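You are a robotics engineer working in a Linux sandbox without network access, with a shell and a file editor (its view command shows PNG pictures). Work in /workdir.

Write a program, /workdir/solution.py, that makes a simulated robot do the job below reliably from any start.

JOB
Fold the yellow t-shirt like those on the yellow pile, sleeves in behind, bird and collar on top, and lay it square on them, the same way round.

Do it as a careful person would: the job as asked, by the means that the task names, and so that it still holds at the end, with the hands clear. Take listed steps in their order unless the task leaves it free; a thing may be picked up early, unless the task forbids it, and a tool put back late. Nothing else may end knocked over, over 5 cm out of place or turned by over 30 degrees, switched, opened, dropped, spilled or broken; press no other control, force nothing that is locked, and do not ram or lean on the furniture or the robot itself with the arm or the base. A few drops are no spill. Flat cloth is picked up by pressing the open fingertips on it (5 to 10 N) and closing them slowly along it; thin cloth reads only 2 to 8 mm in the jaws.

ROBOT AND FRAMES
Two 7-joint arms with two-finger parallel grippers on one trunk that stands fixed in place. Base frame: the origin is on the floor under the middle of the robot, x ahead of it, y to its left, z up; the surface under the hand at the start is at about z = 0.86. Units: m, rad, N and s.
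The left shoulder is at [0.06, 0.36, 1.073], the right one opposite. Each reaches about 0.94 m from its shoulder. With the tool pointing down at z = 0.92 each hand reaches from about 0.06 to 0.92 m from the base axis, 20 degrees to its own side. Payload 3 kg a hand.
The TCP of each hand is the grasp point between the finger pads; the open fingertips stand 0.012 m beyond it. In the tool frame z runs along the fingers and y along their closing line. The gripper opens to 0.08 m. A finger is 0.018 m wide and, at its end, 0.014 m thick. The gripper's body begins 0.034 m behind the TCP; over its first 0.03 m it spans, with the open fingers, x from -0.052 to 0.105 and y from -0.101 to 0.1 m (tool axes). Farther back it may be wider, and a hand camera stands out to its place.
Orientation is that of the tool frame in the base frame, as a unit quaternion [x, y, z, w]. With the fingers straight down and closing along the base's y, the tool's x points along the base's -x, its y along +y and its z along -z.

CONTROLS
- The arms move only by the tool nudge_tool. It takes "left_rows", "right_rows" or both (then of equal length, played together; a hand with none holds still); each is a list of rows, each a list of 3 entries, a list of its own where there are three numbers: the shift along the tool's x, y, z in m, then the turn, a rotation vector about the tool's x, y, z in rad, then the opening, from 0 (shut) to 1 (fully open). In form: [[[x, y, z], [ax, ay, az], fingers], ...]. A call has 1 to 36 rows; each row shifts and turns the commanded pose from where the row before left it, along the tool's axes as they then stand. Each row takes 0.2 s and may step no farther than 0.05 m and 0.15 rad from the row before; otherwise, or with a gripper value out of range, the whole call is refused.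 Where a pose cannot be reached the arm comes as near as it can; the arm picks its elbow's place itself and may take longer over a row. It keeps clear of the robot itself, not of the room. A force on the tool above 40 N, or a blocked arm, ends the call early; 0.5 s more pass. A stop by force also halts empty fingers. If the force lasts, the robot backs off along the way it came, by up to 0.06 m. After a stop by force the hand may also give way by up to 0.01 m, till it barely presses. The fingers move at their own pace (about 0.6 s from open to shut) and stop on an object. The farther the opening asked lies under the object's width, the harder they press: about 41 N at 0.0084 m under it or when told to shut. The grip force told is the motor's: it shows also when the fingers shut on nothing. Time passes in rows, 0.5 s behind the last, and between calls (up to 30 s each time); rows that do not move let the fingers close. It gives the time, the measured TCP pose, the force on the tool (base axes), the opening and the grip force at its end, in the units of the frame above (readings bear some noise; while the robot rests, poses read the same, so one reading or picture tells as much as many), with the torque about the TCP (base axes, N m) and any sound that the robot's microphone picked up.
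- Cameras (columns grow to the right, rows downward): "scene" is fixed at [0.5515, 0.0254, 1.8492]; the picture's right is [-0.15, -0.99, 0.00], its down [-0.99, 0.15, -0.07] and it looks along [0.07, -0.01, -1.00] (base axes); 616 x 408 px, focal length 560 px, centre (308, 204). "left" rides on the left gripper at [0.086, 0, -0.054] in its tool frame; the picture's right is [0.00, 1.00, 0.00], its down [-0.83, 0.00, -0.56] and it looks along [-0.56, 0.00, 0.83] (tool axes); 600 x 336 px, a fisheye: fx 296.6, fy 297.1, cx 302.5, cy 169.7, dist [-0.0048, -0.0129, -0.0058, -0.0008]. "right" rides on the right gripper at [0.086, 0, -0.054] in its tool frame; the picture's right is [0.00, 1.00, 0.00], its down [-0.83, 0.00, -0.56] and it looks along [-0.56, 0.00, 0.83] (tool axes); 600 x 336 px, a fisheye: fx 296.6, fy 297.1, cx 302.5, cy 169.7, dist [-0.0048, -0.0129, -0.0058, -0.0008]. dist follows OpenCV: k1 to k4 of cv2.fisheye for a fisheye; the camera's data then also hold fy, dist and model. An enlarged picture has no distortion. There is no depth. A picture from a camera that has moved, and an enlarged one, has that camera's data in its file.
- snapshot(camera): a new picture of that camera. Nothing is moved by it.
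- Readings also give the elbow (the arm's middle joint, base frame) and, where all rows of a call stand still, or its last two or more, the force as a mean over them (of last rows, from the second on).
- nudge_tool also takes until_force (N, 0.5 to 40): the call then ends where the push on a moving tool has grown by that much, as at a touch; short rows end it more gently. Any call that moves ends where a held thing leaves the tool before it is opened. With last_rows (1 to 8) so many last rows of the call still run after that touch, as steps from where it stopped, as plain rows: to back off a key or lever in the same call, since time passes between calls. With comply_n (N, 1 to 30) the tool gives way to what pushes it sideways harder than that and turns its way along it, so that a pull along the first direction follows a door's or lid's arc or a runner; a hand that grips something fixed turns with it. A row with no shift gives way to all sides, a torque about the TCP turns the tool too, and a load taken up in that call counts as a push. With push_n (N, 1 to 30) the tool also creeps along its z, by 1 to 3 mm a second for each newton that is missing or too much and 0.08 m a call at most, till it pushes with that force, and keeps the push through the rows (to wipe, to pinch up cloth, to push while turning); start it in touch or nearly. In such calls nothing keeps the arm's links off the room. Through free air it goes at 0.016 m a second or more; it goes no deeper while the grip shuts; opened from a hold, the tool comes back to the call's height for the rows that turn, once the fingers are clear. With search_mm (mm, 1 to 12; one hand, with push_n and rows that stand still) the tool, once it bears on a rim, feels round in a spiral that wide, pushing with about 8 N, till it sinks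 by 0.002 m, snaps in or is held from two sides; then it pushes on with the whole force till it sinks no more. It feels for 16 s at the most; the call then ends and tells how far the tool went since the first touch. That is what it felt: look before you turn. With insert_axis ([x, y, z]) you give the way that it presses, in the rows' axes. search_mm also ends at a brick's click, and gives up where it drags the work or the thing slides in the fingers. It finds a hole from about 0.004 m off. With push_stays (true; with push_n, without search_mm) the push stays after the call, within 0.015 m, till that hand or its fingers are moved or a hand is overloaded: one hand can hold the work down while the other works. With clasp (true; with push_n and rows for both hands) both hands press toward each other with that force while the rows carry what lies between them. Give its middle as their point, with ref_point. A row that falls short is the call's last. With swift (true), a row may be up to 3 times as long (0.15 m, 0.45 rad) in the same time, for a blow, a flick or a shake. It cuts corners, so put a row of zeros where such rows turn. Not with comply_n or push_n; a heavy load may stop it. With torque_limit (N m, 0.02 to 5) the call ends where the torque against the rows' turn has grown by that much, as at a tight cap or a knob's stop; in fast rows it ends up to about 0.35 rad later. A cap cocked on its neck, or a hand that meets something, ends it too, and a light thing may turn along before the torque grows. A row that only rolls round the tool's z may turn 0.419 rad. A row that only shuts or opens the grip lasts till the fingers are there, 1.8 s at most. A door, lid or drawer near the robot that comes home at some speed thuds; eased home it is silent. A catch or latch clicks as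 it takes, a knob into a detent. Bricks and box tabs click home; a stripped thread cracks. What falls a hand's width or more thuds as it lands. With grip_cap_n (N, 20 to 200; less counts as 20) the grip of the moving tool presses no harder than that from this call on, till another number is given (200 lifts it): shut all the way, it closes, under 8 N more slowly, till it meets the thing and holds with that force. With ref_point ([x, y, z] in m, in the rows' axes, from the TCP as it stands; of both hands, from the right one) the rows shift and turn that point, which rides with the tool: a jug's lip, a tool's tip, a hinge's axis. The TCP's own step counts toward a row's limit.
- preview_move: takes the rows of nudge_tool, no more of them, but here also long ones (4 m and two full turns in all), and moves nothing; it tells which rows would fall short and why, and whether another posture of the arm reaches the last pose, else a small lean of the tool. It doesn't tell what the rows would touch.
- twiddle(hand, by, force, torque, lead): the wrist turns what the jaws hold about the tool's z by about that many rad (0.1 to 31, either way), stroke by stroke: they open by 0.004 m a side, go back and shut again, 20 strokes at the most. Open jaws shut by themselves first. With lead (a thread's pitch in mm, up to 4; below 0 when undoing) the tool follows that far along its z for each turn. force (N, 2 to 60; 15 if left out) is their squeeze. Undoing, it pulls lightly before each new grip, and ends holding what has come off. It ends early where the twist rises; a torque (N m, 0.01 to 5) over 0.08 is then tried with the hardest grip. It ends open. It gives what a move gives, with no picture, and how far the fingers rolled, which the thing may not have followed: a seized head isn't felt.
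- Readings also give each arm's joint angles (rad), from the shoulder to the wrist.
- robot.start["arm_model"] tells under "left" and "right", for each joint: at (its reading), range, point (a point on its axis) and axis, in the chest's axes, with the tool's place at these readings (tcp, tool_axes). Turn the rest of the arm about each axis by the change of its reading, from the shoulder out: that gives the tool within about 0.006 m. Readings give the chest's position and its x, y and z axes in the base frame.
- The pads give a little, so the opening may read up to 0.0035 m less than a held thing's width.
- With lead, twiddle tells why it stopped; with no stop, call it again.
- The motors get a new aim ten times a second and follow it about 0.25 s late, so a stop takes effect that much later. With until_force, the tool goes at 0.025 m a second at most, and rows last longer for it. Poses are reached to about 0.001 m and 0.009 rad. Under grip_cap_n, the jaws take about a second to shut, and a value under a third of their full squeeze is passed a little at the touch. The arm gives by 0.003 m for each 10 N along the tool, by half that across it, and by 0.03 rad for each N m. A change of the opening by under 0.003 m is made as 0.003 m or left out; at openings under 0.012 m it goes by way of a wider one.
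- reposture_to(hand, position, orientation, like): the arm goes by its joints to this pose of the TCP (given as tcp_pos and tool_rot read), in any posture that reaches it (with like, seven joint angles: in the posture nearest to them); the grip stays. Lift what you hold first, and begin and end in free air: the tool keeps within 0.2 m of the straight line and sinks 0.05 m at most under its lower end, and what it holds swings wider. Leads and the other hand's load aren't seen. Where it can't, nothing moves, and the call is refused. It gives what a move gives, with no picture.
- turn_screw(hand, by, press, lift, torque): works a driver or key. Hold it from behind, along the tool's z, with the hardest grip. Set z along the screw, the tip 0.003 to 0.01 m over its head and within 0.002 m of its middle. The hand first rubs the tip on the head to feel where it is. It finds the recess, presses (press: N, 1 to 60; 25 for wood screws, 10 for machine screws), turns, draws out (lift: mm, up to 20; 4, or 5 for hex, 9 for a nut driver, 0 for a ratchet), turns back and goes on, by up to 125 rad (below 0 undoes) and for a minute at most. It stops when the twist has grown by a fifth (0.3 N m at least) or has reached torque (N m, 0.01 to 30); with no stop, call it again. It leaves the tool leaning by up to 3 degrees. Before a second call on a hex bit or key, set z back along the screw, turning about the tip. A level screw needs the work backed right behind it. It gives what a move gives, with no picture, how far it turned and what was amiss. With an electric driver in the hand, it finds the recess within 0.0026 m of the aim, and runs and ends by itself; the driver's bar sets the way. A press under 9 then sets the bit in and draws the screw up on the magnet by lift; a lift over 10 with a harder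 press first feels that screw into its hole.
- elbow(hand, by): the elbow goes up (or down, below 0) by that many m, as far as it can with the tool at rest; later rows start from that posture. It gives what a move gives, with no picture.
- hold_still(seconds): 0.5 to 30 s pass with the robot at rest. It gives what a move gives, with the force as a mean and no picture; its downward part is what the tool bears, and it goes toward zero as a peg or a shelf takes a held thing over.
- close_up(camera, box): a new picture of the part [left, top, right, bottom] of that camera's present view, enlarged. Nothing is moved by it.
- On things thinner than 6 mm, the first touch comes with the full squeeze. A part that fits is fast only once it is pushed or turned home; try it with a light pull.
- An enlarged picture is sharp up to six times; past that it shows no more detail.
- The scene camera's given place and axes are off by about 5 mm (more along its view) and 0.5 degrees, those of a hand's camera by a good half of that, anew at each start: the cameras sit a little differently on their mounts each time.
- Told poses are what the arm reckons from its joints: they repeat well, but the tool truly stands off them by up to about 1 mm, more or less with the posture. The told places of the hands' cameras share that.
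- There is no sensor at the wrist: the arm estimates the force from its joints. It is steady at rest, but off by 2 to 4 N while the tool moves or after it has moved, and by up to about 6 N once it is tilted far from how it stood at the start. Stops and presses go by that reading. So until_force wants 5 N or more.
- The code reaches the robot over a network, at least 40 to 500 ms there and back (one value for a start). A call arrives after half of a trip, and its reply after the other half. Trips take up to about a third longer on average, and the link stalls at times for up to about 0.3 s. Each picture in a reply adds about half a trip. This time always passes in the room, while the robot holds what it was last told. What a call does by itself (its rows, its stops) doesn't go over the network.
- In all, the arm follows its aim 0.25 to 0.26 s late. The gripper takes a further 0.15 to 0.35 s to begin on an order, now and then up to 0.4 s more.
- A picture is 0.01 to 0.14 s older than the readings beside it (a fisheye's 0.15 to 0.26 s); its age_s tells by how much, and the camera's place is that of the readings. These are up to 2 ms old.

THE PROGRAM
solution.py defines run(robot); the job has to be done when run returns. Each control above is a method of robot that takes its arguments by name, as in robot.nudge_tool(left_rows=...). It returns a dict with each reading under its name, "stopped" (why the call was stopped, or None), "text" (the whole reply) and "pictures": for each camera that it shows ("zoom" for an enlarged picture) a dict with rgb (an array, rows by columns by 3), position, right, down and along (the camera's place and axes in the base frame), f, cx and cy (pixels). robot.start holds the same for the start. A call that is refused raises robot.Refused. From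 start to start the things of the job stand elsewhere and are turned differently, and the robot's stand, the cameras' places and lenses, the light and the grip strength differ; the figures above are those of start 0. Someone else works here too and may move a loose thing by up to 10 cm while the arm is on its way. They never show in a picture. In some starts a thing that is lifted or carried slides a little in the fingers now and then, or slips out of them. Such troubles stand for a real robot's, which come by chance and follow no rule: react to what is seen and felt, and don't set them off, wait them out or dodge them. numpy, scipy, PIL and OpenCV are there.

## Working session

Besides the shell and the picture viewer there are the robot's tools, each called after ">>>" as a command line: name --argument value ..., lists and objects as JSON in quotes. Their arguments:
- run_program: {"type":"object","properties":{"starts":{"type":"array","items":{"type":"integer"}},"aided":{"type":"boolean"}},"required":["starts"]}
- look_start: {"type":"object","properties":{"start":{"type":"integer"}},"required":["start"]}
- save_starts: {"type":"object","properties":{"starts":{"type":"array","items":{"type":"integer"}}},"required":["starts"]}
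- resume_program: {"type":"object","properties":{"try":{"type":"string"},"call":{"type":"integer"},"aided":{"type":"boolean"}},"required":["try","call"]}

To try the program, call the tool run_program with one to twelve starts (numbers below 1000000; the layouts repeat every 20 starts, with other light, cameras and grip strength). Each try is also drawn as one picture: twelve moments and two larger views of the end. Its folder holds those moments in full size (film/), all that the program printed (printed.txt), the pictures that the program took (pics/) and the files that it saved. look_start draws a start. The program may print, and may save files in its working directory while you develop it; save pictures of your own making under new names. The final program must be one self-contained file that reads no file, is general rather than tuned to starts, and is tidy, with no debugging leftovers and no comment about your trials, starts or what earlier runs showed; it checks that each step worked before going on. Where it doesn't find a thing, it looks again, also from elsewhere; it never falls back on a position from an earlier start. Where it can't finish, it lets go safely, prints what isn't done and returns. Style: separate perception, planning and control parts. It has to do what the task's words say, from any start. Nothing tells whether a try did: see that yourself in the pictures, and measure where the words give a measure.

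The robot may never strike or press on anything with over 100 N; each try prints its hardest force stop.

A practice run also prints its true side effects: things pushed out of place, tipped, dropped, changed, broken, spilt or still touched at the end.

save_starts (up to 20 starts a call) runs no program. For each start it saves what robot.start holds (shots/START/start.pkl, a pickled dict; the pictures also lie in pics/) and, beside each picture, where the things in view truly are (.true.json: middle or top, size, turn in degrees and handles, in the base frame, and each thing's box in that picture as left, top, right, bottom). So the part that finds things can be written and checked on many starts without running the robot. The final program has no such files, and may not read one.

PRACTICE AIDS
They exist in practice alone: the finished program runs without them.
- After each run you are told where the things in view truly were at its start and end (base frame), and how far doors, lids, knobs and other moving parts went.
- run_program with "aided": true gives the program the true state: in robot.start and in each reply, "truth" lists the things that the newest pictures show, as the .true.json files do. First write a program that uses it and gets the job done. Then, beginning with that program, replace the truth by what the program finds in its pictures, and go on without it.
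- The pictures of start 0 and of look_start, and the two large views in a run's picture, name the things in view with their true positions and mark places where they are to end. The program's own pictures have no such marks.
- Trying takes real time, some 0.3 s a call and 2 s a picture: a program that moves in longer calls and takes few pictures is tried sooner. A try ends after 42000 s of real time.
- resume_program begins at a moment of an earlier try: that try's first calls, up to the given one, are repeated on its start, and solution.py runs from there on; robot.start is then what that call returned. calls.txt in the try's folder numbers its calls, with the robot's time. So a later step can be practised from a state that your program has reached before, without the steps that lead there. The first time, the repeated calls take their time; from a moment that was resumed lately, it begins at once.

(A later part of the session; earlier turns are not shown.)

>>> run_program --starts '[264,265,269,273,275,276,277,278,284,289]'

```text
start 264: the program ran to its end; ended at 218 s after 134 calls; force stops 0; side effects: none; picture: runs/030_start264/film.png
truly, at the start (base frame, m): yellow t-shirt middle [0.642, -0.18, 0.862], its own corners (two of the hem, then the upper outer ends) [[0.469, -0.035, 0.862], [0.452, -0.303, 0.865], [0.717, -0.394, 0.863], [0.743, 0.024, 0.863]], the middle of its top edge [0.803, -0.19, 0.862], 100% lying open; folded yellow t-shirt middle [0.602, 0.254, 0.898], turned -99.0 degrees; folded yellow t-shirt middle [0.61, 0.249, 0.878], turned -101.0 degrees; shirt pile board middle [0.613, 0.257, 0.881], turned -100.0 degrees
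truly, at the end (base frame, m): yellow t-shirt middle [0.593, 0.26, 0.919], its own corners (two of the hem, then the upper outer ends) [[0.681, 0.295, 0.917], [0.668, 0.203, 0.921], [0.64, 0.273, 0.919], [0.623, 0.232, 0.913]], the middle of its top edge [0.68, 0.245, 0.912], 30% lying open; folded yellow t-shirt middle [0.602, 0.255, 0.898], turned -99.0 degrees; folded yellow t-shirt middle [0.61, 0.249, 0.878], turned -101.0 degrees; shirt pile board middle [0.613, 0.257, 0.881], turned -100.0 degrees; separated paint bottle middle [0.88, 0.25, 0.908], turned 90.0 degrees; separated paint bottle middle [0.88, 0.18, 0.908], turned 90.0 degrees; blunt pencil middle [0.851, 0.35, 0.864], turned -84.0 degrees; blunt pencil middle [0.851, 0.39, 0.864], turned -87.0 degrees; blunt pencil middle [0.851, 0.43, 0.864], turned -90.0 degrees; airbrush colour cup middle [0.88, 0.07, 0.876], turned 90.0 degrees; airbrush colour cup middle [0.88, 0.01, 0.876], turned 90.0 degrees
truly, parts that move: paint shaker switch turns from 0 (shut) to 36 (open) degrees: -0 at the start, -0 to -0 on the way, -0 at the end; ultrasonic run key slides from 0 (shut) to 4 (open) mm: -0 at the start, -0 to -0 on the way, -0 at the end; painting bench top left drawer slides from 0 (shut) to 601 (open) mm: 0 at the start, 0 to 0 on the way, 0 at the end; painting bench bottom left drawer slides from 0 (shut) to 601 (open) mm: 0 at the start, 0 to 0 on the way, 0 at the end; painting bench top far left drawer slides from 0 (shut) to 601 (open) mm: 0 at the start, 0 to 0 on the way, 0 at the end; painting bench bottom far left drawer slides from 0 (shut) to 601 (open) mm: 0 at the start, 0 to 0 on the way, 0 at the end; paint shaker cup turns from 0 (shut) to 360 (open) degrees: -0 at the start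, -0 to -0 on the way, -0 at the end; shavings drawer slides from 0 (shut) to 78 (open) mm: 0 at the start, 0 to 0 on the way, 0 at the end
Done: the shirt lies folded on the pile.

start 265: the program ran to its end; ended at 228 s after 135 calls; force stops 0; side effects: none; picture: runs/030_start265/film.png
truly, at the start (base frame, m): yellow t-shirt middle [0.642, -0.18, 0.862], its own corners (two of the hem, then the upper outer ends) [[0.456, -0.051, 0.862], [0.465, -0.32, 0.865], [0.737, -0.386, 0.863], [0.723, 0.032, 0.863]], the middle of its top edge [0.803, -0.174, 0.862], 100% lying open; folded yellow t-shirt middle [0.582, 0.248, 0.898], turned -69.0 degrees; folded yellow t-shirt middle [0.589, 0.26, 0.878], turned -72.0 degrees; shirt pile board middle [0.59, 0.256, 0.881], turned -71.0 degrees
truly, at the end (base frame, m): yellow t-shirt middle [0.573, 0.245, 0.921], its own corners (two of the hem, then the upper outer ends) [[0.637, 0.301, 0.919], [0.681, 0.193, 0.915], [0.586, 0.283, 0.922], [0.621, 0.241, 0.919]], the middle of its top edge [0.654, 0.273, 0.916], 29% lying open; folded yellow t-shirt middle [0.582, 0.248, 0.898], turned -69.0 degrees; folded yellow t-shirt middle [0.589, 0.26, 0.878], turned -72.0 degrees; shirt pile board middle [0.59, 0.256, 0.881], turned -71.0 degrees; separated paint bottle middle [0.88, 0.25, 0.908], turned 90.0 degrees; separated paint bottle middle [0.88, 0.18, 0.908], turned 90.0 degrees; blunt pencil middle [0.851, 0.35, 0.864], turned -84.0 degrees; blunt pencil middle [0.851, 0.39, 0.864], turned -87.0 degrees; blunt pencil middle [0.851, 0.43, 0.864], turned -90.0 degrees; airbrush colour cup middle [0.88, 0.07, 0.876], turned 90.0 degrees; airbrush colour cup middle [0.88, 0.01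, 0.876], turned 90.0 degrees
truly, parts that move: paint shaker switch turns from 0 (shut) to 36 (open) degrees: -0 at the start, -0 to -0 on the way, -0 at the end; ultrasonic run key slides from 0 (shut) to 4 (open) mm: -0 at the start, -0 to -0 on the way, -0 at the end; paint shaker cup turns from 0 (shut) to 360 (open) degrees: -0 at the start, -0 to -0 on the way, -0 at the end; painting bench top left drawer slides from 0 (shut) to 601 (open) mm: 0 at the start, 0 to 0 on the way, 0 at the end; painting bench bottom left drawer slides from 0 (shut) to 601 (open) mm: 0 at the start, 0 to 0 on the way, 0 at the end; painting bench top far left drawer slides from 0 (shut) to 601 (open) mm: 0 at the start, 0 to 0 on the way, 0 at the end; painting bench bottom far left drawer slides from 0 (shut) to 601 (open) mm: 0 at the start, 0 to 0 on the way, 0 at the end
Done: the shirt lies folded on the pile.

start 269: the program ran to its end; ended at 232 s after 134 calls; force stops 0; side effects: none; picture: runs/030_start269/film.png
truly, at the start (base frame, m): yellow t-shirt middle [0.642, -0.181, 0.862], its own corners (two of the hem, then the upper outer ends) [[0.481, -0.021, 0.862], [0.443, -0.287, 0.865], [0.699, -0.4, 0.863], [0.759, 0.014, 0.863]], the middle of its top edge [0.801, -0.204, 0.862], 100% lying open; folded yellow t-shirt middle [0.563, 0.301, 0.898], turned -89.0 degrees; folded yellow t-shirt middle [0.571, 0.304, 0.878], turned -91.0 degrees; shirt pile board middle [0.573, 0.306, 0.881], turned -90.0 degrees
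truly, at the end (base frame, m): yellow t-shirt middle [0.555, 0.3, 0.921], its own corners (two of the hem, then the upper outer ends) [[0.624, 0.351, 0.918], [0.628, 0.268, 0.922], [0.601, 0.316, 0.92], [0.591, 0.28, 0.924]], the middle of its top edge [0.646, 0.29, 0.91], 30% lying open; folded yellow t-shirt middle [0.563, 0.301, 0.898], turned -89.0 degrees; folded yellow t-shirt middle [0.571, 0.304, 0.878], turned -91.0 degrees; shirt pile board middle [0.573, 0.306, 0.881], turned -90.0 degrees; separated paint bottle middle [0.88, 0.25, 0.908], turned 90.0 degrees; blunt pencil middle [0.851, 0.35, 0.864], turned -84.0 degrees; blunt pencil middle [0.851, 0.39, 0.864], turned -87.0 degrees; separated paint bottle middle [0.88, 0.18, 0.908], turned 90.0 degrees; blunt pencil middle [0.851, 0.43, 0.864], turned -90.0 degrees; airbrush colour cup middle [0.88, 0.07, 0.876], turned 90.0 degrees
truly, parts that move: ultrasonic run key slides from 0 (shut) to 4 (open) mm: -0 at the start, -0 to -0 on the way, -0 at the end; paint shaker switch turns from 0 (shut) to 36 (open) degrees: -0 at the start, -0 to -0 on the way, -0 at the end; paint shaker cup turns from 0 (shut) to 360 (open) degrees: -0 at the start, -0 to -0 on the way, -0 at the end; painting bench top far left drawer slides from 0 (shut) to 601 (open) mm: 0 at the start, 0 to 0 on the way, 0 at the end; shavings drawer slides from 0 (shut) to 78 (open) mm: 0 at the start, 0 to 0 on the way, 0 at the end; painting bench bottom far left drawer slides from 0 (shut) to 601 (open) mm: 0 at the start, 0 to 0 on the way, 0 at the end
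Done: the shirt lies folded on the pile.

start 273: the program ran to its end; ended at 234 s after 134 calls; force stops 0; side effects: none; picture: runs/030_start273/film.png
truly, at the start (base frame, m): yellow t-shirt middle [0.635, -0.18, 0.862], its own corners (two of the hem, then the upper outer ends) [[0.824, -0.306, 0.862], [0.81, -0.037, 0.865], [0.537, 0.024, 0.863], [0.558, -0.393, 0.863]], the middle of its top edge [0.474, -0.188, 0.862], 100% lying open; folded yellow t-shirt middle [0.607, 0.28, 0.898], turned -86.0 degrees; folded yellow t-shirt middle [0.617, 0.286, 0.878], turned -89.0 degrees; shirt pile board middle [0.617, 0.286, 0.881], turned -87.0 degrees; separated paint bottle middle [0.88, 0.25, 0.908], turned 90.0 degrees; separated paint bottle middle [0.88, 0.18, 0.908], turned 90.0 degrees; blunt pencil middle [0.851, 0.35, 0.864], turned -84.0 degrees; blunt pencil middle [0.851, 0.39, 0.864], turned -87.0 degrees; blunt pencil middle [0.851, 0.43, 0.864], turned -90.0 degrees; airbrush colour cup middle [0.88, 0.07, 0.876], turned 90.0 degrees
truly, at the end (base frame, m): yellow t-shirt middle [0.6, 0.282, 0.921], its own corners (two of the hem, then the upper outer ends) [[0.675, 0.338, 0.914], [0.676, 0.253, 0.917], [0.653, 0.307, 0.92], [0.645, 0.254, 0.924]], the middle of its top edge [0.69, 0.283, 0.91], 29% lying open; folded yellow t-shirt middle [0.608, 0.28, 0.898], turned -86.0 degrees; folded yellow t-shirt middle [0.617, 0.286, 0.878], turned -89.0 degrees; shirt pile board middle [0.618, 0.286, 0.881], turned -87.0 degrees; separated paint bottle middle [0.88, 0.25, 0.908], turned 90.0 degrees; separated paint bottle middle [0.88, 0.18, 0.908], turned 90.0 degrees; blunt pencil middle [0.851, 0.35, 0.864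], turned -84.0 degrees; blunt pencil middle [0.851, 0.39, 0.864], turned -87.0 degrees; blunt pencil middle [0.851, 0.43, 0.864], turned -90.0 degrees; airbrush colour cup middle [0.88, 0.07, 0.876], turned 90.0 degrees; paint shaker switch middle [0.988, 0.174, 0.886], turned to -0.0 degrees (shut 0.0, open 36.0); airbrush colour cup middle [0.88, 0.01, 0.876], turned 90.0 degrees
truly, parts that move: paint shaker switch turns from 0 (shut) to 36 (open) degrees: -0 at the start, -0 to -0 on the way, -0 at the end; ultrasonic run key slides from 0 (shut) to 4 (open) mm: -0 at the start, -0 to -0 on the way, -0 at the end; paint shaker cup turns from 0 (shut) to 360 (open) degrees: -0 at the start, -0 to -0 on the way, -0 at the end; shavings drawer slides from 0 (shut) to 78 (open) mm: 0 at the start, 0 to 0 on the way, 0 at the end
Done: the shirt lies folded on the pile.

start 275: the program ran to its end; ended at 216 s after 134 calls; force stops 0; side effects: none; picture: runs/030_start275/film.png
truly, at the start (base frame, m): yellow t-shirt middle [0.642, -0.18, 0.862], its own corners (two of the hem, then the upper outer ends) [[0.451, -0.058, 0.862], [0.47, -0.326, 0.865], [0.744, -0.382, 0.863], [0.715, 0.035, 0.863]], the middle of its top edge [0.803, -0.168, 0.862], 100% lying open; folded yellow t-shirt middle [0.59, 0.274, 0.898], turned -77.0 degrees; folded yellow t-shirt middle [0.598, 0.285, 0.878], turned -79.0 degrees; shirt pile board middle [0.599, 0.281, 0.881], turned -78.0 degrees
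truly, at the end (base frame, m): yellow t-shirt middle [0.584, 0.268, 0.92], its own corners (two of the hem, then the upper outer ends) [[0.642, 0.37, 0.918], [0.671, 0.249, 0.923], [0.62, 0.286, 0.923], [0.632, 0.259, 0.921]], the middle of its top edge [0.673, 0.274, 0.915], 31% lying open; folded yellow t-shirt middle [0.59, 0.274, 0.898], turned -77.0 degrees; folded yellow t-shirt middle [0.598, 0.285, 0.878], turned -79.0 degrees; shirt pile board middle [0.599, 0.281, 0.881], turned -78.0 degrees; separated paint bottle middle [0.88, 0.25, 0.908], turned 90.0 degrees; separated paint bottle middle [0.88, 0.18, 0.908], turned 90.0 degrees; blunt pencil middle [0.851, 0.35, 0.864], turned -84.0 degrees; blunt pencil middle [0.851, 0.39, 0.864], turned -87.0 degrees; blunt pencil middle [0.851, 0.43, 0.864], turned -90.0 degrees; airbrush colour cup middle [0.88, 0.07, 0.876], turned 90.0 degrees; airbrush colour cup middle [0.88, 0.01, 0.876], turned 90.0 degrees
truly, parts that move: paint shaker switch turns from 0 (shut) to 36 (open) degrees: -0 at the start, -0 to -0 on the way, -0 at the end; ultrasonic run key slides from 0 (shut) to 4 (open) mm: -0 at the start, -0 to -0 on the way, -0 at the end; painting bench top left drawer slides from 0 (shut) to 601 (open) mm: 0 at the start, 0 to 0 on the way, 0 at the end; painting bench bottom left drawer slides from 0 (shut) to 601 (open) mm: 0 at the start, 0 to 0 on the way, 0 at the end; painting bench top far left drawer slides from 0 (shut) to 601 (open) mm: 0 at the start, 0 to 0 on the way, 0 at the end; painting bench bottom far left drawer slides from 0 (shut) to 601 (open) mm: 0 at the start, 0 to 0 on the way, 0 at the end; paint shaker cup turns from 0 (shut) to 360 (open) degrees: -0 at the start,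 -0 to -0 on the way, -0 at the end; shavings drawer slides from 0 (shut) to 78 (open) mm: 0 at the start, 0 to 0 on the way, 0 at the end
Done: the shirt lies folded on the pile.

start 276: the program ran to its end; ended at 257 s after 135 calls; force stops 0; side effects: none; picture: runs/030_start276/film.png
truly, at the start (base frame, m): yellow t-shirt middle [0.642, -0.18, 0.862], its own corners (two of the hem, then the upper outer ends) [[0.491, -0.011, 0.862], [0.437, -0.275, 0.865], [0.686, -0.403, 0.863], [0.771, 0.006, 0.863]], the middle of its top edge [0.8, -0.213, 0.862], 100% lying open; folded yellow t-shirt middle [0.592, 0.249, 0.898], turned -73.0 degrees; folded yellow t-shirt middle [0.6, 0.261, 0.878], turned -76.0 degrees; shirt pile board middle [0.601, 0.257, 0.881], turned -75.0 degrees
truly, at the end (base frame, m): yellow t-shirt middle [0.58, 0.246, 0.92], its own corners (two of the hem, then the upper outer ends) [[0.65, 0.3, 0.916], [0.677, 0.222, 0.921], [0.61, 0.286, 0.924], [0.615, 0.231, 0.914]], the middle of its top edge [0.665, 0.27, 0.912], 29% lying open; folded yellow t-shirt middle [0.592, 0.25, 0.898], turned -73.0 degrees; folded yellow t-shirt middle [0.6, 0.261, 0.878], turned -76.0 degrees; shirt pile board middle [0.601, 0.257, 0.881], turned -75.0 degrees; separated paint bottle middle [0.88, 0.25, 0.908], turned 90.0 degrees; separated paint bottle middle [0.88, 0.18, 0.908], turned 90.0 degrees; blunt pencil middle [0.851, 0.35, 0.864], turned -84.0 degrees; blunt pencil middle [0.851, 0.39, 0.864], turned -87.0 degrees; blunt pencil middle [0.851, 0.43, 0.864], turned -90.0 degrees; airbrush colour cup middle [0.88, 0.07, 0.876], turned 90.0 degrees; airbrush colour cup middle [0.88, 0.01, 0.876],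 turned 90.0 degrees
truly, parts that move: paint shaker switch turns from 0 (shut) to 36 (open) degrees: -0 at the start, -0 to -0 on the way, -0 at the end; ultrasonic run key slides from 0 (shut) to 4 (open) mm: -0 at the start, -0 to -0 on the way, -0 at the end; paint shaker cup turns from 0 (shut) to 360 (open) degrees: -0 at the start, -0 to -0 on the way, -0 at the end; painting bench top far left drawer slides from 0 (shut) to 601 (open) mm: 0 at the start, 0 to 0 on the way, 0 at the end; painting bench bottom far left drawer slides from 0 (shut) to 601 (open) mm: 0 at the start, 0 to 0 on the way, 0 at the end
Done: the shirt lies folded on the pile.

start 277: the program ran to its end; ended at 227 s after 135 calls; force stops 0; side effects: none; picture: runs/030_start277/film.png
truly, at the start (base frame, m): yellow t-shirt middle [0.635, -0.18, 0.862], its own corners (two of the hem, then the upper outer ends) [[0.839, -0.279, 0.862], [0.789, -0.015, 0.865], [0.51, 0.009, 0.863], [0.587, -0.402, 0.863]], the middle of its top edge [0.477, -0.21, 0.862], 100% lying open; folded yellow t-shirt middle [0.596, 0.294, 0.898], turned -82.0 degrees; folded yellow t-shirt middle [0.606, 0.303, 0.878], turned -84.0 degrees; shirt pile board middle [0.606, 0.3, 0.881], turned -83.0 degrees
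truly, at the end (base frame, m): yellow t-shirt middle [0.583, 0.293, 0.92], its own corners (two of the hem, then the upper outer ends) [[0.652, 0.335, 0.917], [0.667, 0.266, 0.916], [0.613, 0.314, 0.916], [0.63, 0.269, 0.923]], the middle of its top edge [0.673, 0.297, 0.91], 29% lying open; folded yellow t-shirt middle [0.597, 0.293, 0.898], turned -82.0 degrees; folded yellow t-shirt middle [0.606, 0.303, 0.878], turned -84.0 degrees; shirt pile board middle [0.606, 0.3, 0.881], turned -83.0 degrees; separated paint bottle middle [0.88, 0.25, 0.908], turned 90.0 degrees; blunt pencil middle [0.851, 0.35, 0.864], turned -84.0 degrees; separated paint bottle middle [0.88, 0.18, 0.908], turned 90.0 degrees; blunt pencil middle [0.851, 0.39, 0.864], turned -87.0 degrees; blunt pencil middle [0.851, 0.43, 0.864], turned -90.0 degrees; airbrush colour cup middle [0.88, 0.07, 0.876], turned 90.0 degrees; airbrush colour cup middle [0.88, 0.01, 0.876], turned 90.0 degrees
truly, parts that move: paint shaker switch turns from 0 (shut) to 36 (open) degrees: -0 at the start, -0 to -0 on the way, -0 at the end; ultrasonic run key slides from 0 (shut) to 4 (open) mm: -0 at the start, -0 to -0 on the way, -0 at the end; paint shaker cup turns from 0 (shut) to 360 (open) degrees: -0 at the start, -0 to -0 on the way, -0 at the end; painting bench top left drawer slides from 0 (shut) to 601 (open) mm: 0 at the start, 0 to 0 on the way, 0 at the end; painting bench top far left drawer slides from 0 (shut) to 601 (open) mm: 0 at the start, 0 to 0 on the way, 0 at the end; painting bench bottom far left drawer slides from 0 (shut) to 601 (open) mm: 0 at the start, 0 to 0 on the way, 0 at the end; shavings drawer slides from 0 (shut) to 78 (open) mm: 0 at the start, 0 to 0 on the way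, 0 at the end
Done: the shirt lies folded on the pile.

start 278: the program ran to its end; ended at 301 s after 135 calls; force stops 0; side effects: none; picture: runs/030_start278/film.png
truly, at the start (base frame, m): yellow t-shirt middle [0.635, -0.179, 0.862], its own corners (two of the hem, then the upper outer ends) [[0.804, -0.33, 0.862], [0.829, -0.062, 0.865], [0.567, 0.037, 0.863], [0.528, -0.38, 0.863]], the middle of its top edge [0.475, -0.165, 0.862], 100% lying open; folded yellow t-shirt middle [0.577, 0.3, 0.898], turned -76.0 degrees; folded yellow t-shirt middle [0.585, 0.312, 0.878], turned -78.0 degrees; shirt pile board middle [0.586, 0.308, 0.881], turned -77.0 degrees
truly, at the end (base frame, m): yellow t-shirt middle [0.569, 0.306, 0.92], its own corners (two of the hem, then the upper outer ends) [[0.63, 0.383, 0.916], [0.657, 0.267, 0.915], [0.606, 0.298, 0.914], [0.633, 0.319, 0.921]], the middle of its top edge [0.653, 0.317, 0.91], 30% lying open; folded yellow t-shirt middle [0.577, 0.3, 0.898], turned -76.0 degrees; folded yellow t-shirt middle [0.585, 0.312, 0.878], turned -78.0 degrees; shirt pile board middle [0.586, 0.308, 0.881], turned -77.0 degrees; separated paint bottle middle [0.88, 0.25, 0.908], turned 90.0 degrees; blunt pencil middle [0.851, 0.35, 0.864], turned -84.0 degrees; blunt pencil middle [0.851, 0.39, 0.864], turned -87.0 degrees; separated paint bottle middle [0.88, 0.18, 0.908], turned 90.0 degrees; blunt pencil middle [0.851, 0.43, 0.864], turned -90.0 degrees; airbrush colour cup middle [0.88, 0.07, 0.876], turned 90.0 degrees
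truly, parts that move: painting bench top far left drawer slides from 0 (shut) to 601 (open) mm: 0 at the start, 0 to 0 on the way, 0 at the end; ultrasonic run key slides from 0 (shut) to 4 (open) mm: -0 at the start, -0 to -0 on the way, -0 at the end; paint shaker switch turns from 0 (shut) to 36 (open) degrees: -0 at the start, -0 to -0 on the way, -0 at the end; paint shaker cup turns from 0 (shut) to 360 (open) degrees: -0 at the start, -0 to -0 on the way, -0 at the end; shavings drawer slides from 0 (shut) to 78 (open) mm: 0 at the start, 0 to 0 on the way, 0 at the end; painting bench bottom far left drawer slides from 0 (shut) to 601 (open) mm: 0 at the start, 0 to 0 on the way, 0 at the end
Done: the shirt lies folded on the pile.

start 284: the program ran to its end; ended at 267 s after 135 calls; force stops 0; side effects: none; picture: runs/030_start284/film.png
truly, at the start (base frame, m): yellow t-shirt middle [0.642, -0.18, 0.862], its own corners (two of the hem, then the upper outer ends) [[0.469, -0.035, 0.862], [0.452, -0.303, 0.865], [0.717, -0.394, 0.863], [0.743, 0.024, 0.863]], the middle of its top edge [0.803, -0.19, 0.862], 100% lying open; folded yellow t-shirt middle [0.602, 0.254, 0.898], turned -99.0 degrees; folded yellow t-shirt middle [0.61, 0.249, 0.878], turned -101.0 degrees; shirt pile board middle [0.613, 0.257, 0.881], turned -100.0 degrees; airbrush colour cup middle [0.88, 0.01, 0.876], turned 90.0 degrees; airbrush colour cup middle [0.88, 0.07, 0.876], turned 90.0 degrees; separated paint bottle middle [0.88, 0.25, 0.908], turned 90.0 degrees
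truly, at the end (base frame, m): yellow t-shirt middle [0.594, 0.254, 0.921], its own corners (two of the hem, then the upper outer ends) [[0.679, 0.255, 0.917], [0.668, 0.189, 0.918], [0.651, 0.271, 0.929], [0.627, 0.22, 0.918]], the middle of its top edge [0.677, 0.245, 0.917], 28% lying open; folded yellow t-shirt middle [0.602, 0.254, 0.898], turned -99.0 degrees; folded yellow t-shirt middle [0.61, 0.249, 0.878], turned -101.0 degrees; shirt pile board middle [0.613, 0.257, 0.881], turned -100.0 degrees; separated paint bottle middle [0.88, 0.25, 0.908], turned 90.0 degrees; separated paint bottle middle [0.88, 0.18, 0.908], turned 90.0 degrees; blunt pencil middle [0.851, 0.35, 0.864], turned -84.0 degrees; blunt pencil middle [0.851, 0.39, 0.864], turned -87.0 degrees; blunt pencil middle [0.851, 0.43, 0.864], turned -90.0 degrees; airbrush colour cup middle [0.88, 0.07, 0.876], turned 90.0 degrees; airbrush colour cup middle [0.88, 0.01, 0.876], turned 90.0 degrees; paint shaker switch middle [0.988, 0.174, 0.886], turned to -0.0 degrees (shut 0.0, open 36.0)
truly, parts that move: paint shaker switch turns from 0 (shut) to 36 (open) degrees: -0 at the start, -0 to -0 on the way, -0 at the end; ultrasonic run key slides from 0 (shut) to 4 (open) mm: -0 at the start, -0 to -0 on the way, -0 at the end; paint shaker cup turns from 0 (shut) to 360 (open) degrees: -0 at the start, -0 to -0 on the way, -0 at the end; shavings drawer slides from 0 (shut) to 78 (open) mm: 0 at the start, 0 to 0 on the way, 0 at the end
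Done: the shirt lies folded on the pile.

start 289: the program ran to its end; ended at 276 s after 134 calls; force stops 0; side effects: none; picture: runs/030_start289/film.png
truly, at the start (base frame, m): yellow t-shirt middle [0.642, -0.18, 0.862], its own corners (two of the hem, then the upper outer ends) [[0.481, -0.021, 0.862], [0.443, -0.287, 0.865], [0.699, -0.4, 0.863], [0.759, 0.014, 0.863]], the middle of its top edge [0.802, -0.203, 0.862], 100% lying open; folded yellow t-shirt middle [0.563, 0.301, 0.898], turned -89.0 degrees; folded yellow t-shirt middle [0.571, 0.304, 0.878], turned -91.0 degrees; shirt pile board middle [0.573, 0.306, 0.881], turned -90.0 degrees; airbrush colour cup middle [0.88, 0.01, 0.876], turned 90.0 degrees; painting bench top left drawer middle [0.777, -0.219, 0.73], slid to 0.0 (shut 0.0, open 0.601)
truly, at the end (base frame, m): yellow t-shirt middle [0.555, 0.302, 0.921], its own corners (two of the hem, then the upper outer ends) [[0.633, 0.346, 0.917], [0.637, 0.259, 0.915], [0.583, 0.325, 0.928], [0.595, 0.313, 0.919]], the middle of its top edge [0.643, 0.294, 0.91], 28% lying open; folded yellow t-shirt middle [0.563, 0.301, 0.898], turned -89.0 degrees; folded yellow t-shirt middle [0.571, 0.304, 0.878], turned -91.0 degrees; shirt pile board middle [0.573, 0.306, 0.881], turned -90.0 degrees; separated paint bottle middle [0.88, 0.25, 0.908], turned 90.0 degrees; blunt pencil middle [0.851, 0.35, 0.864], turned -84.0 degrees; blunt pencil middle [0.851, 0.39, 0.864], turned -87.0 degrees; separated paint bottle middle [0.88, 0.18, 0.908], turned 90.0 degrees; blunt pencil middle [0.851, 0.43, 0.864], turned -90.0 degrees; airbrush colour cup middle [0.88, 0.07, 0.876], turned 90.0 degrees
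truly, parts that move: painting bench top left drawer slides from 0 (shut) to 601 (open) mm: 0 at the start, 0 to 0 on the way, 0 at the end; ultrasonic run key slides from 0 (shut) to 4 (open) mm: -0 at the start, -0 to -0 on the way, -0 at the end; paint shaker switch turns from 0 (shut) to 36 (open) degrees: -0 at the start, -0 to -0 on the way, -0 at the end; paint shaker cup turns from 0 (shut) to 360 (open) degrees: -0 at the start, -0 to -0 on the way, -0 at the end; painting bench top far left drawer slides from 0 (shut) to 601 (open) mm: 0 at the start, 0 to 0 on the way, 0 at the end; shavings drawer slides from 0 (shut) to 78 (open) mm: 0 at the start, 0 to 0 on the way, 0 at the end; painting bench bottom far left drawer slides from 0 (shut) to 601 (open) mm: 0 at the start, 0 to 0 on the way, 0 at the end
Done: the shirt lies folded on the pile.
```

```bash
cd /workdir && python dev/final.py 030 2>&1 | tail -40; cat dev/final.py
```

```text
start264 pile 173x158 looks 3 strip [153, 148, 136] | size 185x173 turn -1° over pile (collar,fold,left,right) [1 5 7 1] beyond own 8 bird [-32   4] 
      len wid fill side 2-98 widths turn 187 175 83 8 14 149 154 160 174 -1
start265 pile 172x159 looks 3 strip [156, 146, 133] | size 180x167 turn -0° over pile (collar,fold,left,right) [-2  4  4  7] beyond own 6 bird [-30  -2] 
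      len wid fill side 2-98 widths turn 182 169 85 6 12 147 151 160 169 0
start269 pile 172x158 looks 3 strip [157, 147, 141] | size 186x161 turn -2° over pile (collar,fold,left,right) [6 4 4 6] beyond own 4 bird [-24  -5] 
      len wid fill side 2-98 widths turn 187 163 86 4 13 147 153 160 163 -2
start273 pile 172x158 looks 3 strip [153, 146, 137] | size 182x167 turn -2° over pile (collar,fold,left,right) [1 5 3 6] beyond own 8 bird [-25  -2] 
      len wid fill side 2-98 widths turn 184 169 84 9 12 145 146 154 165 -1
start275 pile 172x158 looks 3 strip [160, 150, 144] | size 182x179 turn 1° over pile (collar,fold,left,right) [ 2  1 15 11] beyond own 6 bird [-27  -9] 
      len wid fill side 2-98 widths turn 183 181 85 6 13 151 162 175 180 1
start276 pile 172x159 looks 3 strip [153, 146, 142] | size 178x165 turn -1° over pile (collar,fold,left,right) [-5  5  4  5] beyond own 7 bird [-34   0] 
      len wid fill side 2-98 widths turn 180 166 85 8 12 147 149 155 166 -1
start277 pile 173x159 looks 3 strip [160, 151, 141] | size 178x162 turn -1° over pile (collar,fold,left,right) [-5  6  6 -2] beyond own 6 bird [-31  -6] 
      len wid fill side 2-98 widths turn 180 164 87 6 12 148 154 156 161 -1
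start278 pile 172x158 looks 3 strip [155, 151, 144] | size 186x175 turn 5° over pile (collar,fold,left,right) [-1  3 22 -3] beyond own 8 bird [-26   0] 
      len wid fill side 2-98 widths turn 187 177 83 8 15 152 155 165 176 5
start284 pile 172x157 looks 3 strip [150, 140, 132] | size 179x169 turn -3° over pile (collar,fold,left,right) [-2  5  4  4] beyond own 9 bird [-35   4] 
      len wid fill side 2-98 widths turn 182 171 81 9 13 142 147 157 168 -3
start289 pile 172x158 looks 3 strip [149, 145, 141] | size 177x155 turn -5° over pile (collar,fold,left,right) [3 0 4 4] beyond own 4 bird [-25   0] 
      len wid fill side 2-98 widths turn 179 157 89 4 11 147 147 152 156 -5
"""Measures and end sheet of clean-build runs, by replaying their pictures. usage: final.py BATCH"""
import sys,glob,json,pickle,io,contextlib; sys.path.insert(0,'/workdir/dev')
import numpy as np, cv2, main as M
from scipy.spatial.transform import Rotation
from strips import load, local_view
from multiprocessing import Pool
class R:
    class Refused(Exception): pass
    def __init__(s,d):
        s.start=pickle.load(open('/workdir/shots/0/start.pkl','rb')); s.st=dict(s.start,stopped=None,text='')
        s.pics={h:sorted(glob.glob(d+f'/pics/*_{h}.png'))[1:] for h in M.HANDS}
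    def snapshot(s,camera):
        L=s.pics[camera]; f=L.pop(0) if len(L)>1 else L[0]
        return {**s.st,'pictures':{camera:load(f[:-4])}}
    def reposture_to(s,hand,position,orientation,like):
        s.st[hand+'_tcp_pos']=position; s.st[hand+'_tool_rot']=orientation; return dict(s.st)
    def nudge_tool(s,push_n=0,**kw):
        for h in M.HANDS:
            p=np.array(s.st[h+'_tcp_pos']); r=Rotation.from_quat(s.st[h+'_tool_rot'])
            for a,b,c in kw.get(h+'_rows') or []: p=p+r.apply(a); r=r*Rotation.from_rotvec(b); s.st[h+'_gripper_width']=max(0.006,c*0.08)
            s.st[h+'_tcp_pos']=p.tolist(); s.st[h+'_tool_rot']=r.as_quat().tolist(); s.st[h+'_wrist_force']=[0,0,push_n]
        return dict(s.st)
def one(d):
    n=int(d.split('start')[1])%20; f=M.Folder(R(d)); txt=[d[9:]]
    try:
        f.survey(); old=f.look; last=[]
        f.look=lambda: last.append(old()) or last[-1]
        with contextlib.redirect_stdout(io.StringIO()): f.fold_and_stack()
        txt.append('pile %.0fx%.0f looks %d strip %s'%(1000*f.pile.length,1000*f.pile.width,len(last),[round(1000*(last[-1].edge(1,s)+last[-1].edge(-1,s))) for s in (0.02,0.17,0.31)]))
    except Exception as e: txt.append(repr(e))
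    T=json.load(open(f'shots/{n}/pics/000_left.true.json'))['things']+json.load(open(f'shots/{n}/pics/000_scene.true.json'))['things']
    pl=max([x for x in T if x['name'].startswith('folded')],key=lambda x:x['centre'][2]); fr=M.Frame(np.array(pl['centre'][:2]),np.radians(pl['yaw']+90))
    P=[M.corrected(load(p[:-4]),f.mounts['left']) for p in sorted(glob.glob(d+'/pics/*_left.png'))[-3:]]
    pk=[min(M.TopView(p,0.925).patches(),key=lambda e:M.distance(e.centre,fr.origin)) for p in P]
    own=M.Slab.measure(pk[2].outline,fr.angle); st=fr.local(pk[2].outline); o=own.frame.local(pk[2].outline)
    over=np.r_[st[:,0].max()-0.089,-st[:,0].min()-0.089,fr.local(pk[1].outline)[:,1].max()-0.0815,-fr.local(pk[0].outline)[:,1].min()-0.0815]
    txt.append('| size %.0fx%.0f turn %.0f° over pile (collar,fold,left,right) %s beyond own %.0f bird %s'%(1000*np.ptp(o[:,0]),1000*np.ptp(o[:,1]),np.degrees(M.wrap(own.frame.angle-fr.angle)),np.int32(np.round(1000*over)),1000*(np.abs(o)-[own.length/2,own.width/2]).max(),pk[2].bird and np.int32(np.round(1000*fr.local(pk[2].bird.centre)))))
    import square; txt.append('\n      len wid fill side 2-98 widths turn '+' '.join('%d'%round(x) for x in square.shape(min(M.TopView(P[2],0.922).patches(),key=lambda e:M.distance(e.centre,fr.origin)).outline,fr)))
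    im=local_view(P[2],0.925,fr,0.12,0.12,0.0009)[...,::-1].copy(); c=im.shape[0]/2
    for a,b,col in ((0.089,0.0815,(255,255,255)),(0.114,0.1065,(0,0,255))): cv2.rectangle(im,(int(c-b/0.0009),int(c-a/0.0009)),(int(c+b/0.0009),int(c+a/0.0009)),col,1)
    cv2.putText(im,d.split('_')[1],(2,12),0,0.45,(255,255,0),1)
    half=im.shape[1]//2; rims=np.hstack([local_view(P[1],0.925,fr,0.12,0.12,0.0009)[:,:half],local_view(P[0],0.925,fr,0.12,0.12,0.0009)[:,half:]])[...,::-1]
    return ' '.join(txt),np.vstack([im,rims])
if __name__=='__main__':
    out=Pool(2).map(one,sorted(glob.glob(f'runs/{sys.argv[1]}_start*'),key=lambda d:int(d.split('start')[1])))
    print('\n'.join(o[0] for o in out)); ims=[o[1] for o in out]; cols=min(6,len(ims))
    while len(ims)%cols: ims.append(np.zeros_like(ims[0]))
    cv2.imwrite('/tmp/m.png',np.vstack([np.hstack(ims[i:i+cols]) for i in range(0,len(ims),cols)]))
```

View /tmp/m.png

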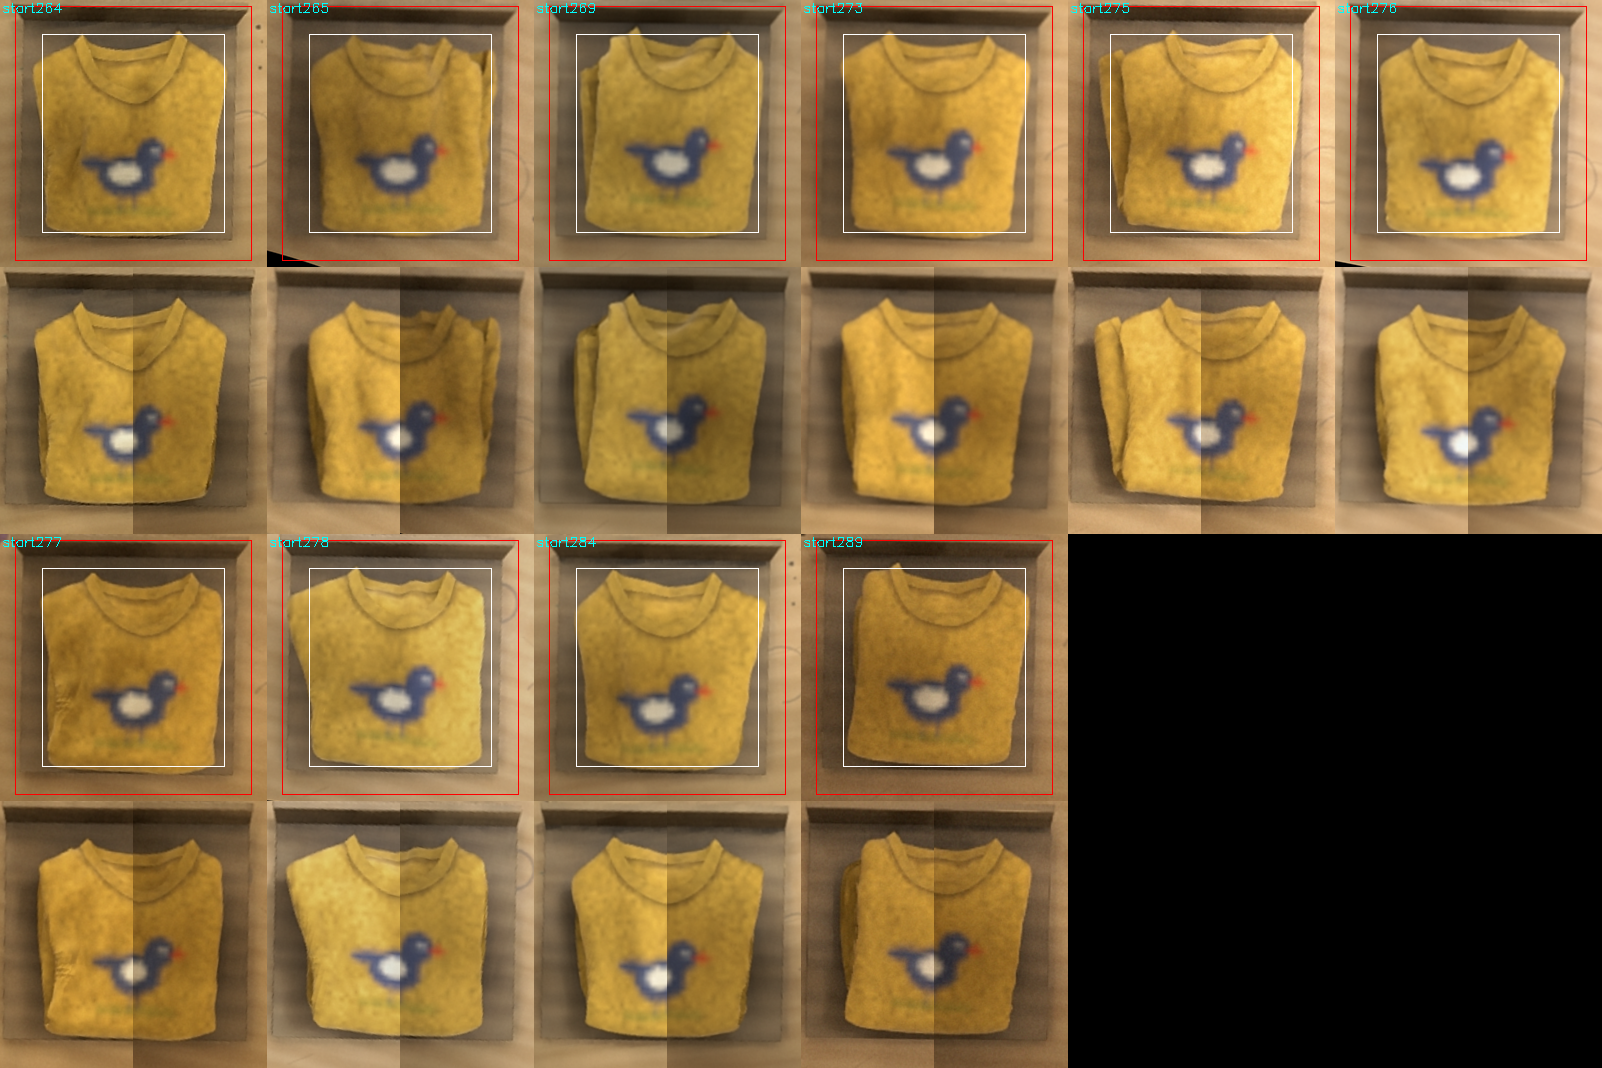

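View /workdir/runs/030_start278/film.png

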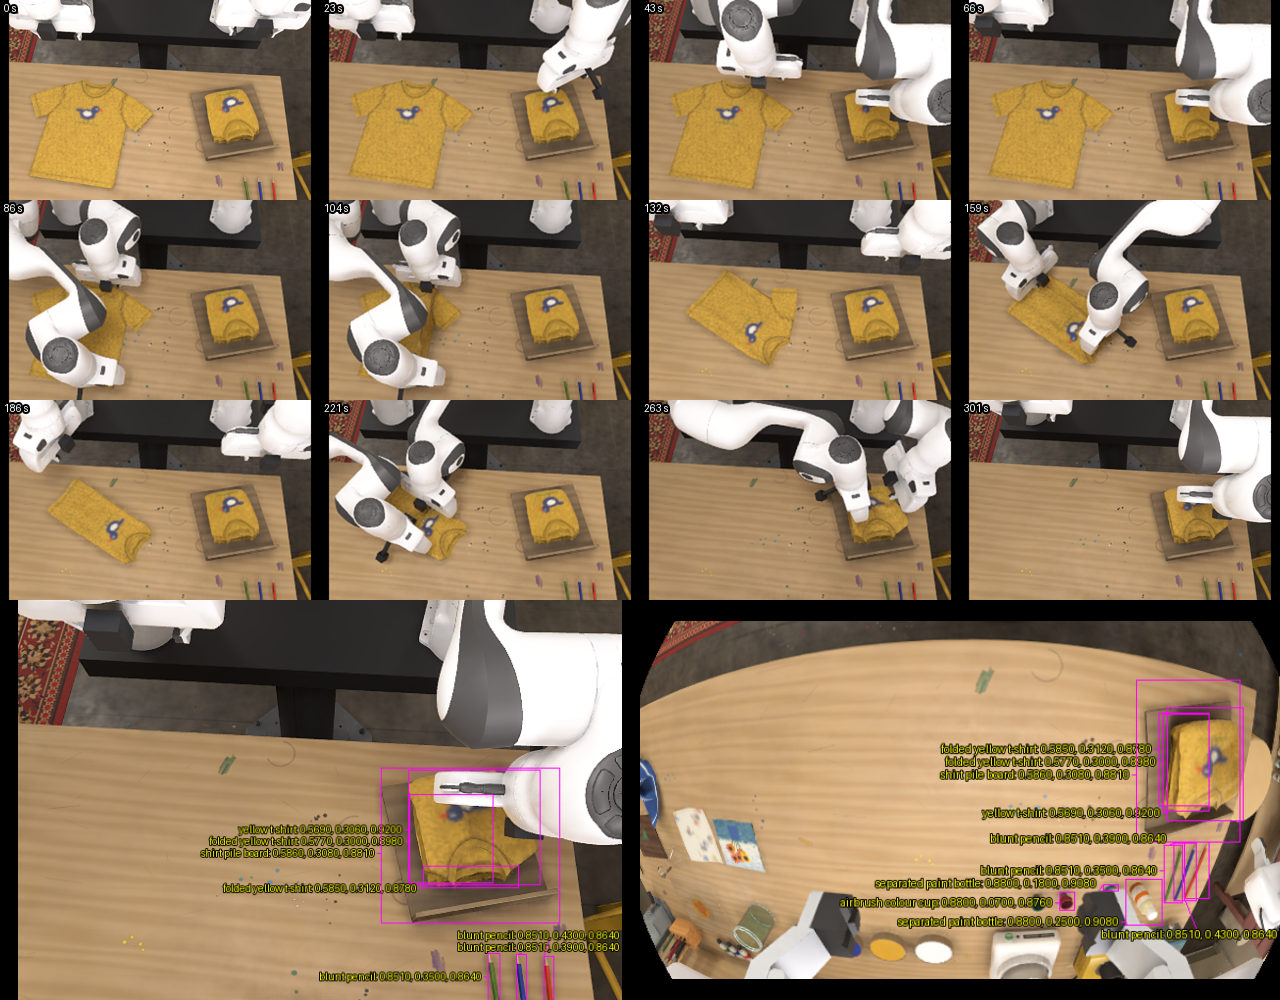

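View /workdir/runs/030_start275/film.png

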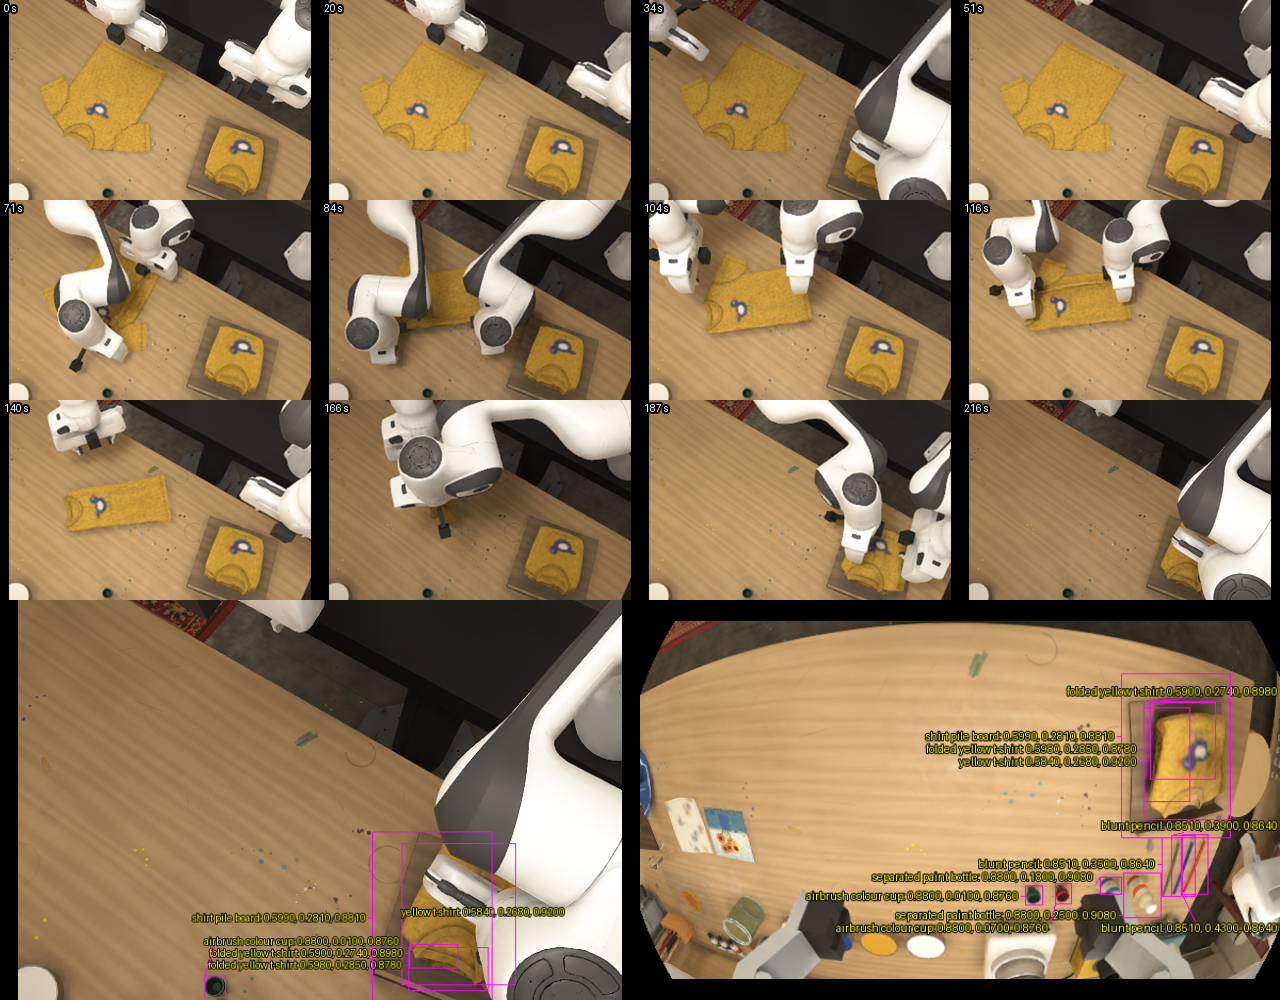

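```bash
cd /workdir && cat dev/endtab.py | head -60; ls runs/030_start275 runs/030_start275/film; for d in runs/030_*; do echo $d $(cat $d/printed.txt) $(grep -ci "left the tool" $d/calls.txt); done
```

```text
import sys,glob,re,ast,json; sys.path.insert(0,'dev')
import numpy as np, main as M
R=[]
for run in sys.argv[1:]:
  for d in sorted(glob.glob(f'runs/{run}_start*'),key=lambda d:int(d.split('start')[1])):
    L=open(d+'/log.txt').read()
    if '## end' not in L or 'TRUTH' not in L: continue
    n=int(d.split('start')[1])%20
    T=json.load(open(glob.glob(f'shots/{n}/pics/*left.true.json')[0]))['things']+json.load(open(glob.glob(f'shots/{n}/pics/*scene.true.json')[0]))['things']
    pl=max([x for x in T if x['name'].startswith('folded')],key=lambda x:x['centre'][2])
    fr=M.Frame(np.array(pl['centre'][:2]),np.radians(pl['yaw']+90))
    i=L.rfind('## pinched')
    tr=lambda s:[ast.literal_eval(l.strip()[6:]) for l in s.split('\n') if 'TRUTH' in l]
    before=tr(L[:i])[-1]; end=tr(L[i:])[-1]
    c=np.array(before['corners'])[:,:2]; nk=np.array(before['neck'][:2]); oc=np.array(before['own_corners'])[:,:2]
    o=np.argsort(np.linalg.norm(c-nk,axis=1)); top,hem=c[o[:2]],c[o[2:]]
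    sf=M.Frame(hem.mean(0),M.heading(top.mean(0)-hem.mean(0)))
    tt=np.sort(sf.local(top)[:,1])[::-1]-sf.local(nk)[1]; ht=np.sort(sf.local(hem)[:,1])[::-1]; flap=np.abs(ht-sf.local(oc[:2])[:,1])
    ec=fr.local(np.array(end['corners'])[:,:2]); en=fr.local(end['neck'][:2])
    o=np.argsort(-ec[:,0]); et=np.sort(ec[o[:2],1])[::-1]; ew=np.sort(ec[o[2:],1])[::-1]
    mm=lambda a:' '.join('%4d'%round(1000*x) for x in np.ravel(a))
    A=n in (0,2,3,4,5,7,9,10,15,16,19)
    print(d[5:].replace('_start',' ').ljust(7),'A' if A else 'T','strip top from neck',mm(tt),'hem w',mm([ht[0]-ht[1]]),'flaps',mm(flap),'| end neck',mm(en),'top',mm(et),'waist',mm(ew),'s',mm([ec[o[2:],0].mean()]))
    R.append([A,*tt,ht[0]-ht[1],*flap,*en,*et,*ew])
R=np.array(R)
for A in (1,0): print('AT'[1-A],'mean',mm(R[R[:,0]==A,1:].mean(0)),'\n  sd  ',mm(R[R[:,0]==A,1:].std(0)))
runs/030_start275:
calls.txt
film
film.png
pics
printed.txt
solution.py

runs/030_start275/film:
00_0s.png
01_20s.png
02_34s.png
03_51s.png
04_71s.png
05_84s.png
06_104s.png
07_116s.png
08_140s.png
09_166s.png
10_187s.png
11_216s.png
runs/030_start264 Done: the shirt lies folded on the pile. 0
runs/030_start265 Done: the shirt lies folded on the pile. 0
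runs/030_start269 Done: the shirt lies folded on the pile. 0
runs/030_start273 Done: the shirt lies folded on the pile. 0
runs/030_start275 Done: the shirt lies folded on the pile. 0
runs/030_start276 Done: the shirt lies folded on the pile. 0
runs/030_start277 Done: the shirt lies folded on the pile. 0
runs/030_start278 Done: the shirt lies folded on the pile. 0
runs/030_start284 Done: the shirt lies folded on the pile. 0
runs/030_start289 Done: the shirt lies folded on the pile. 0
```

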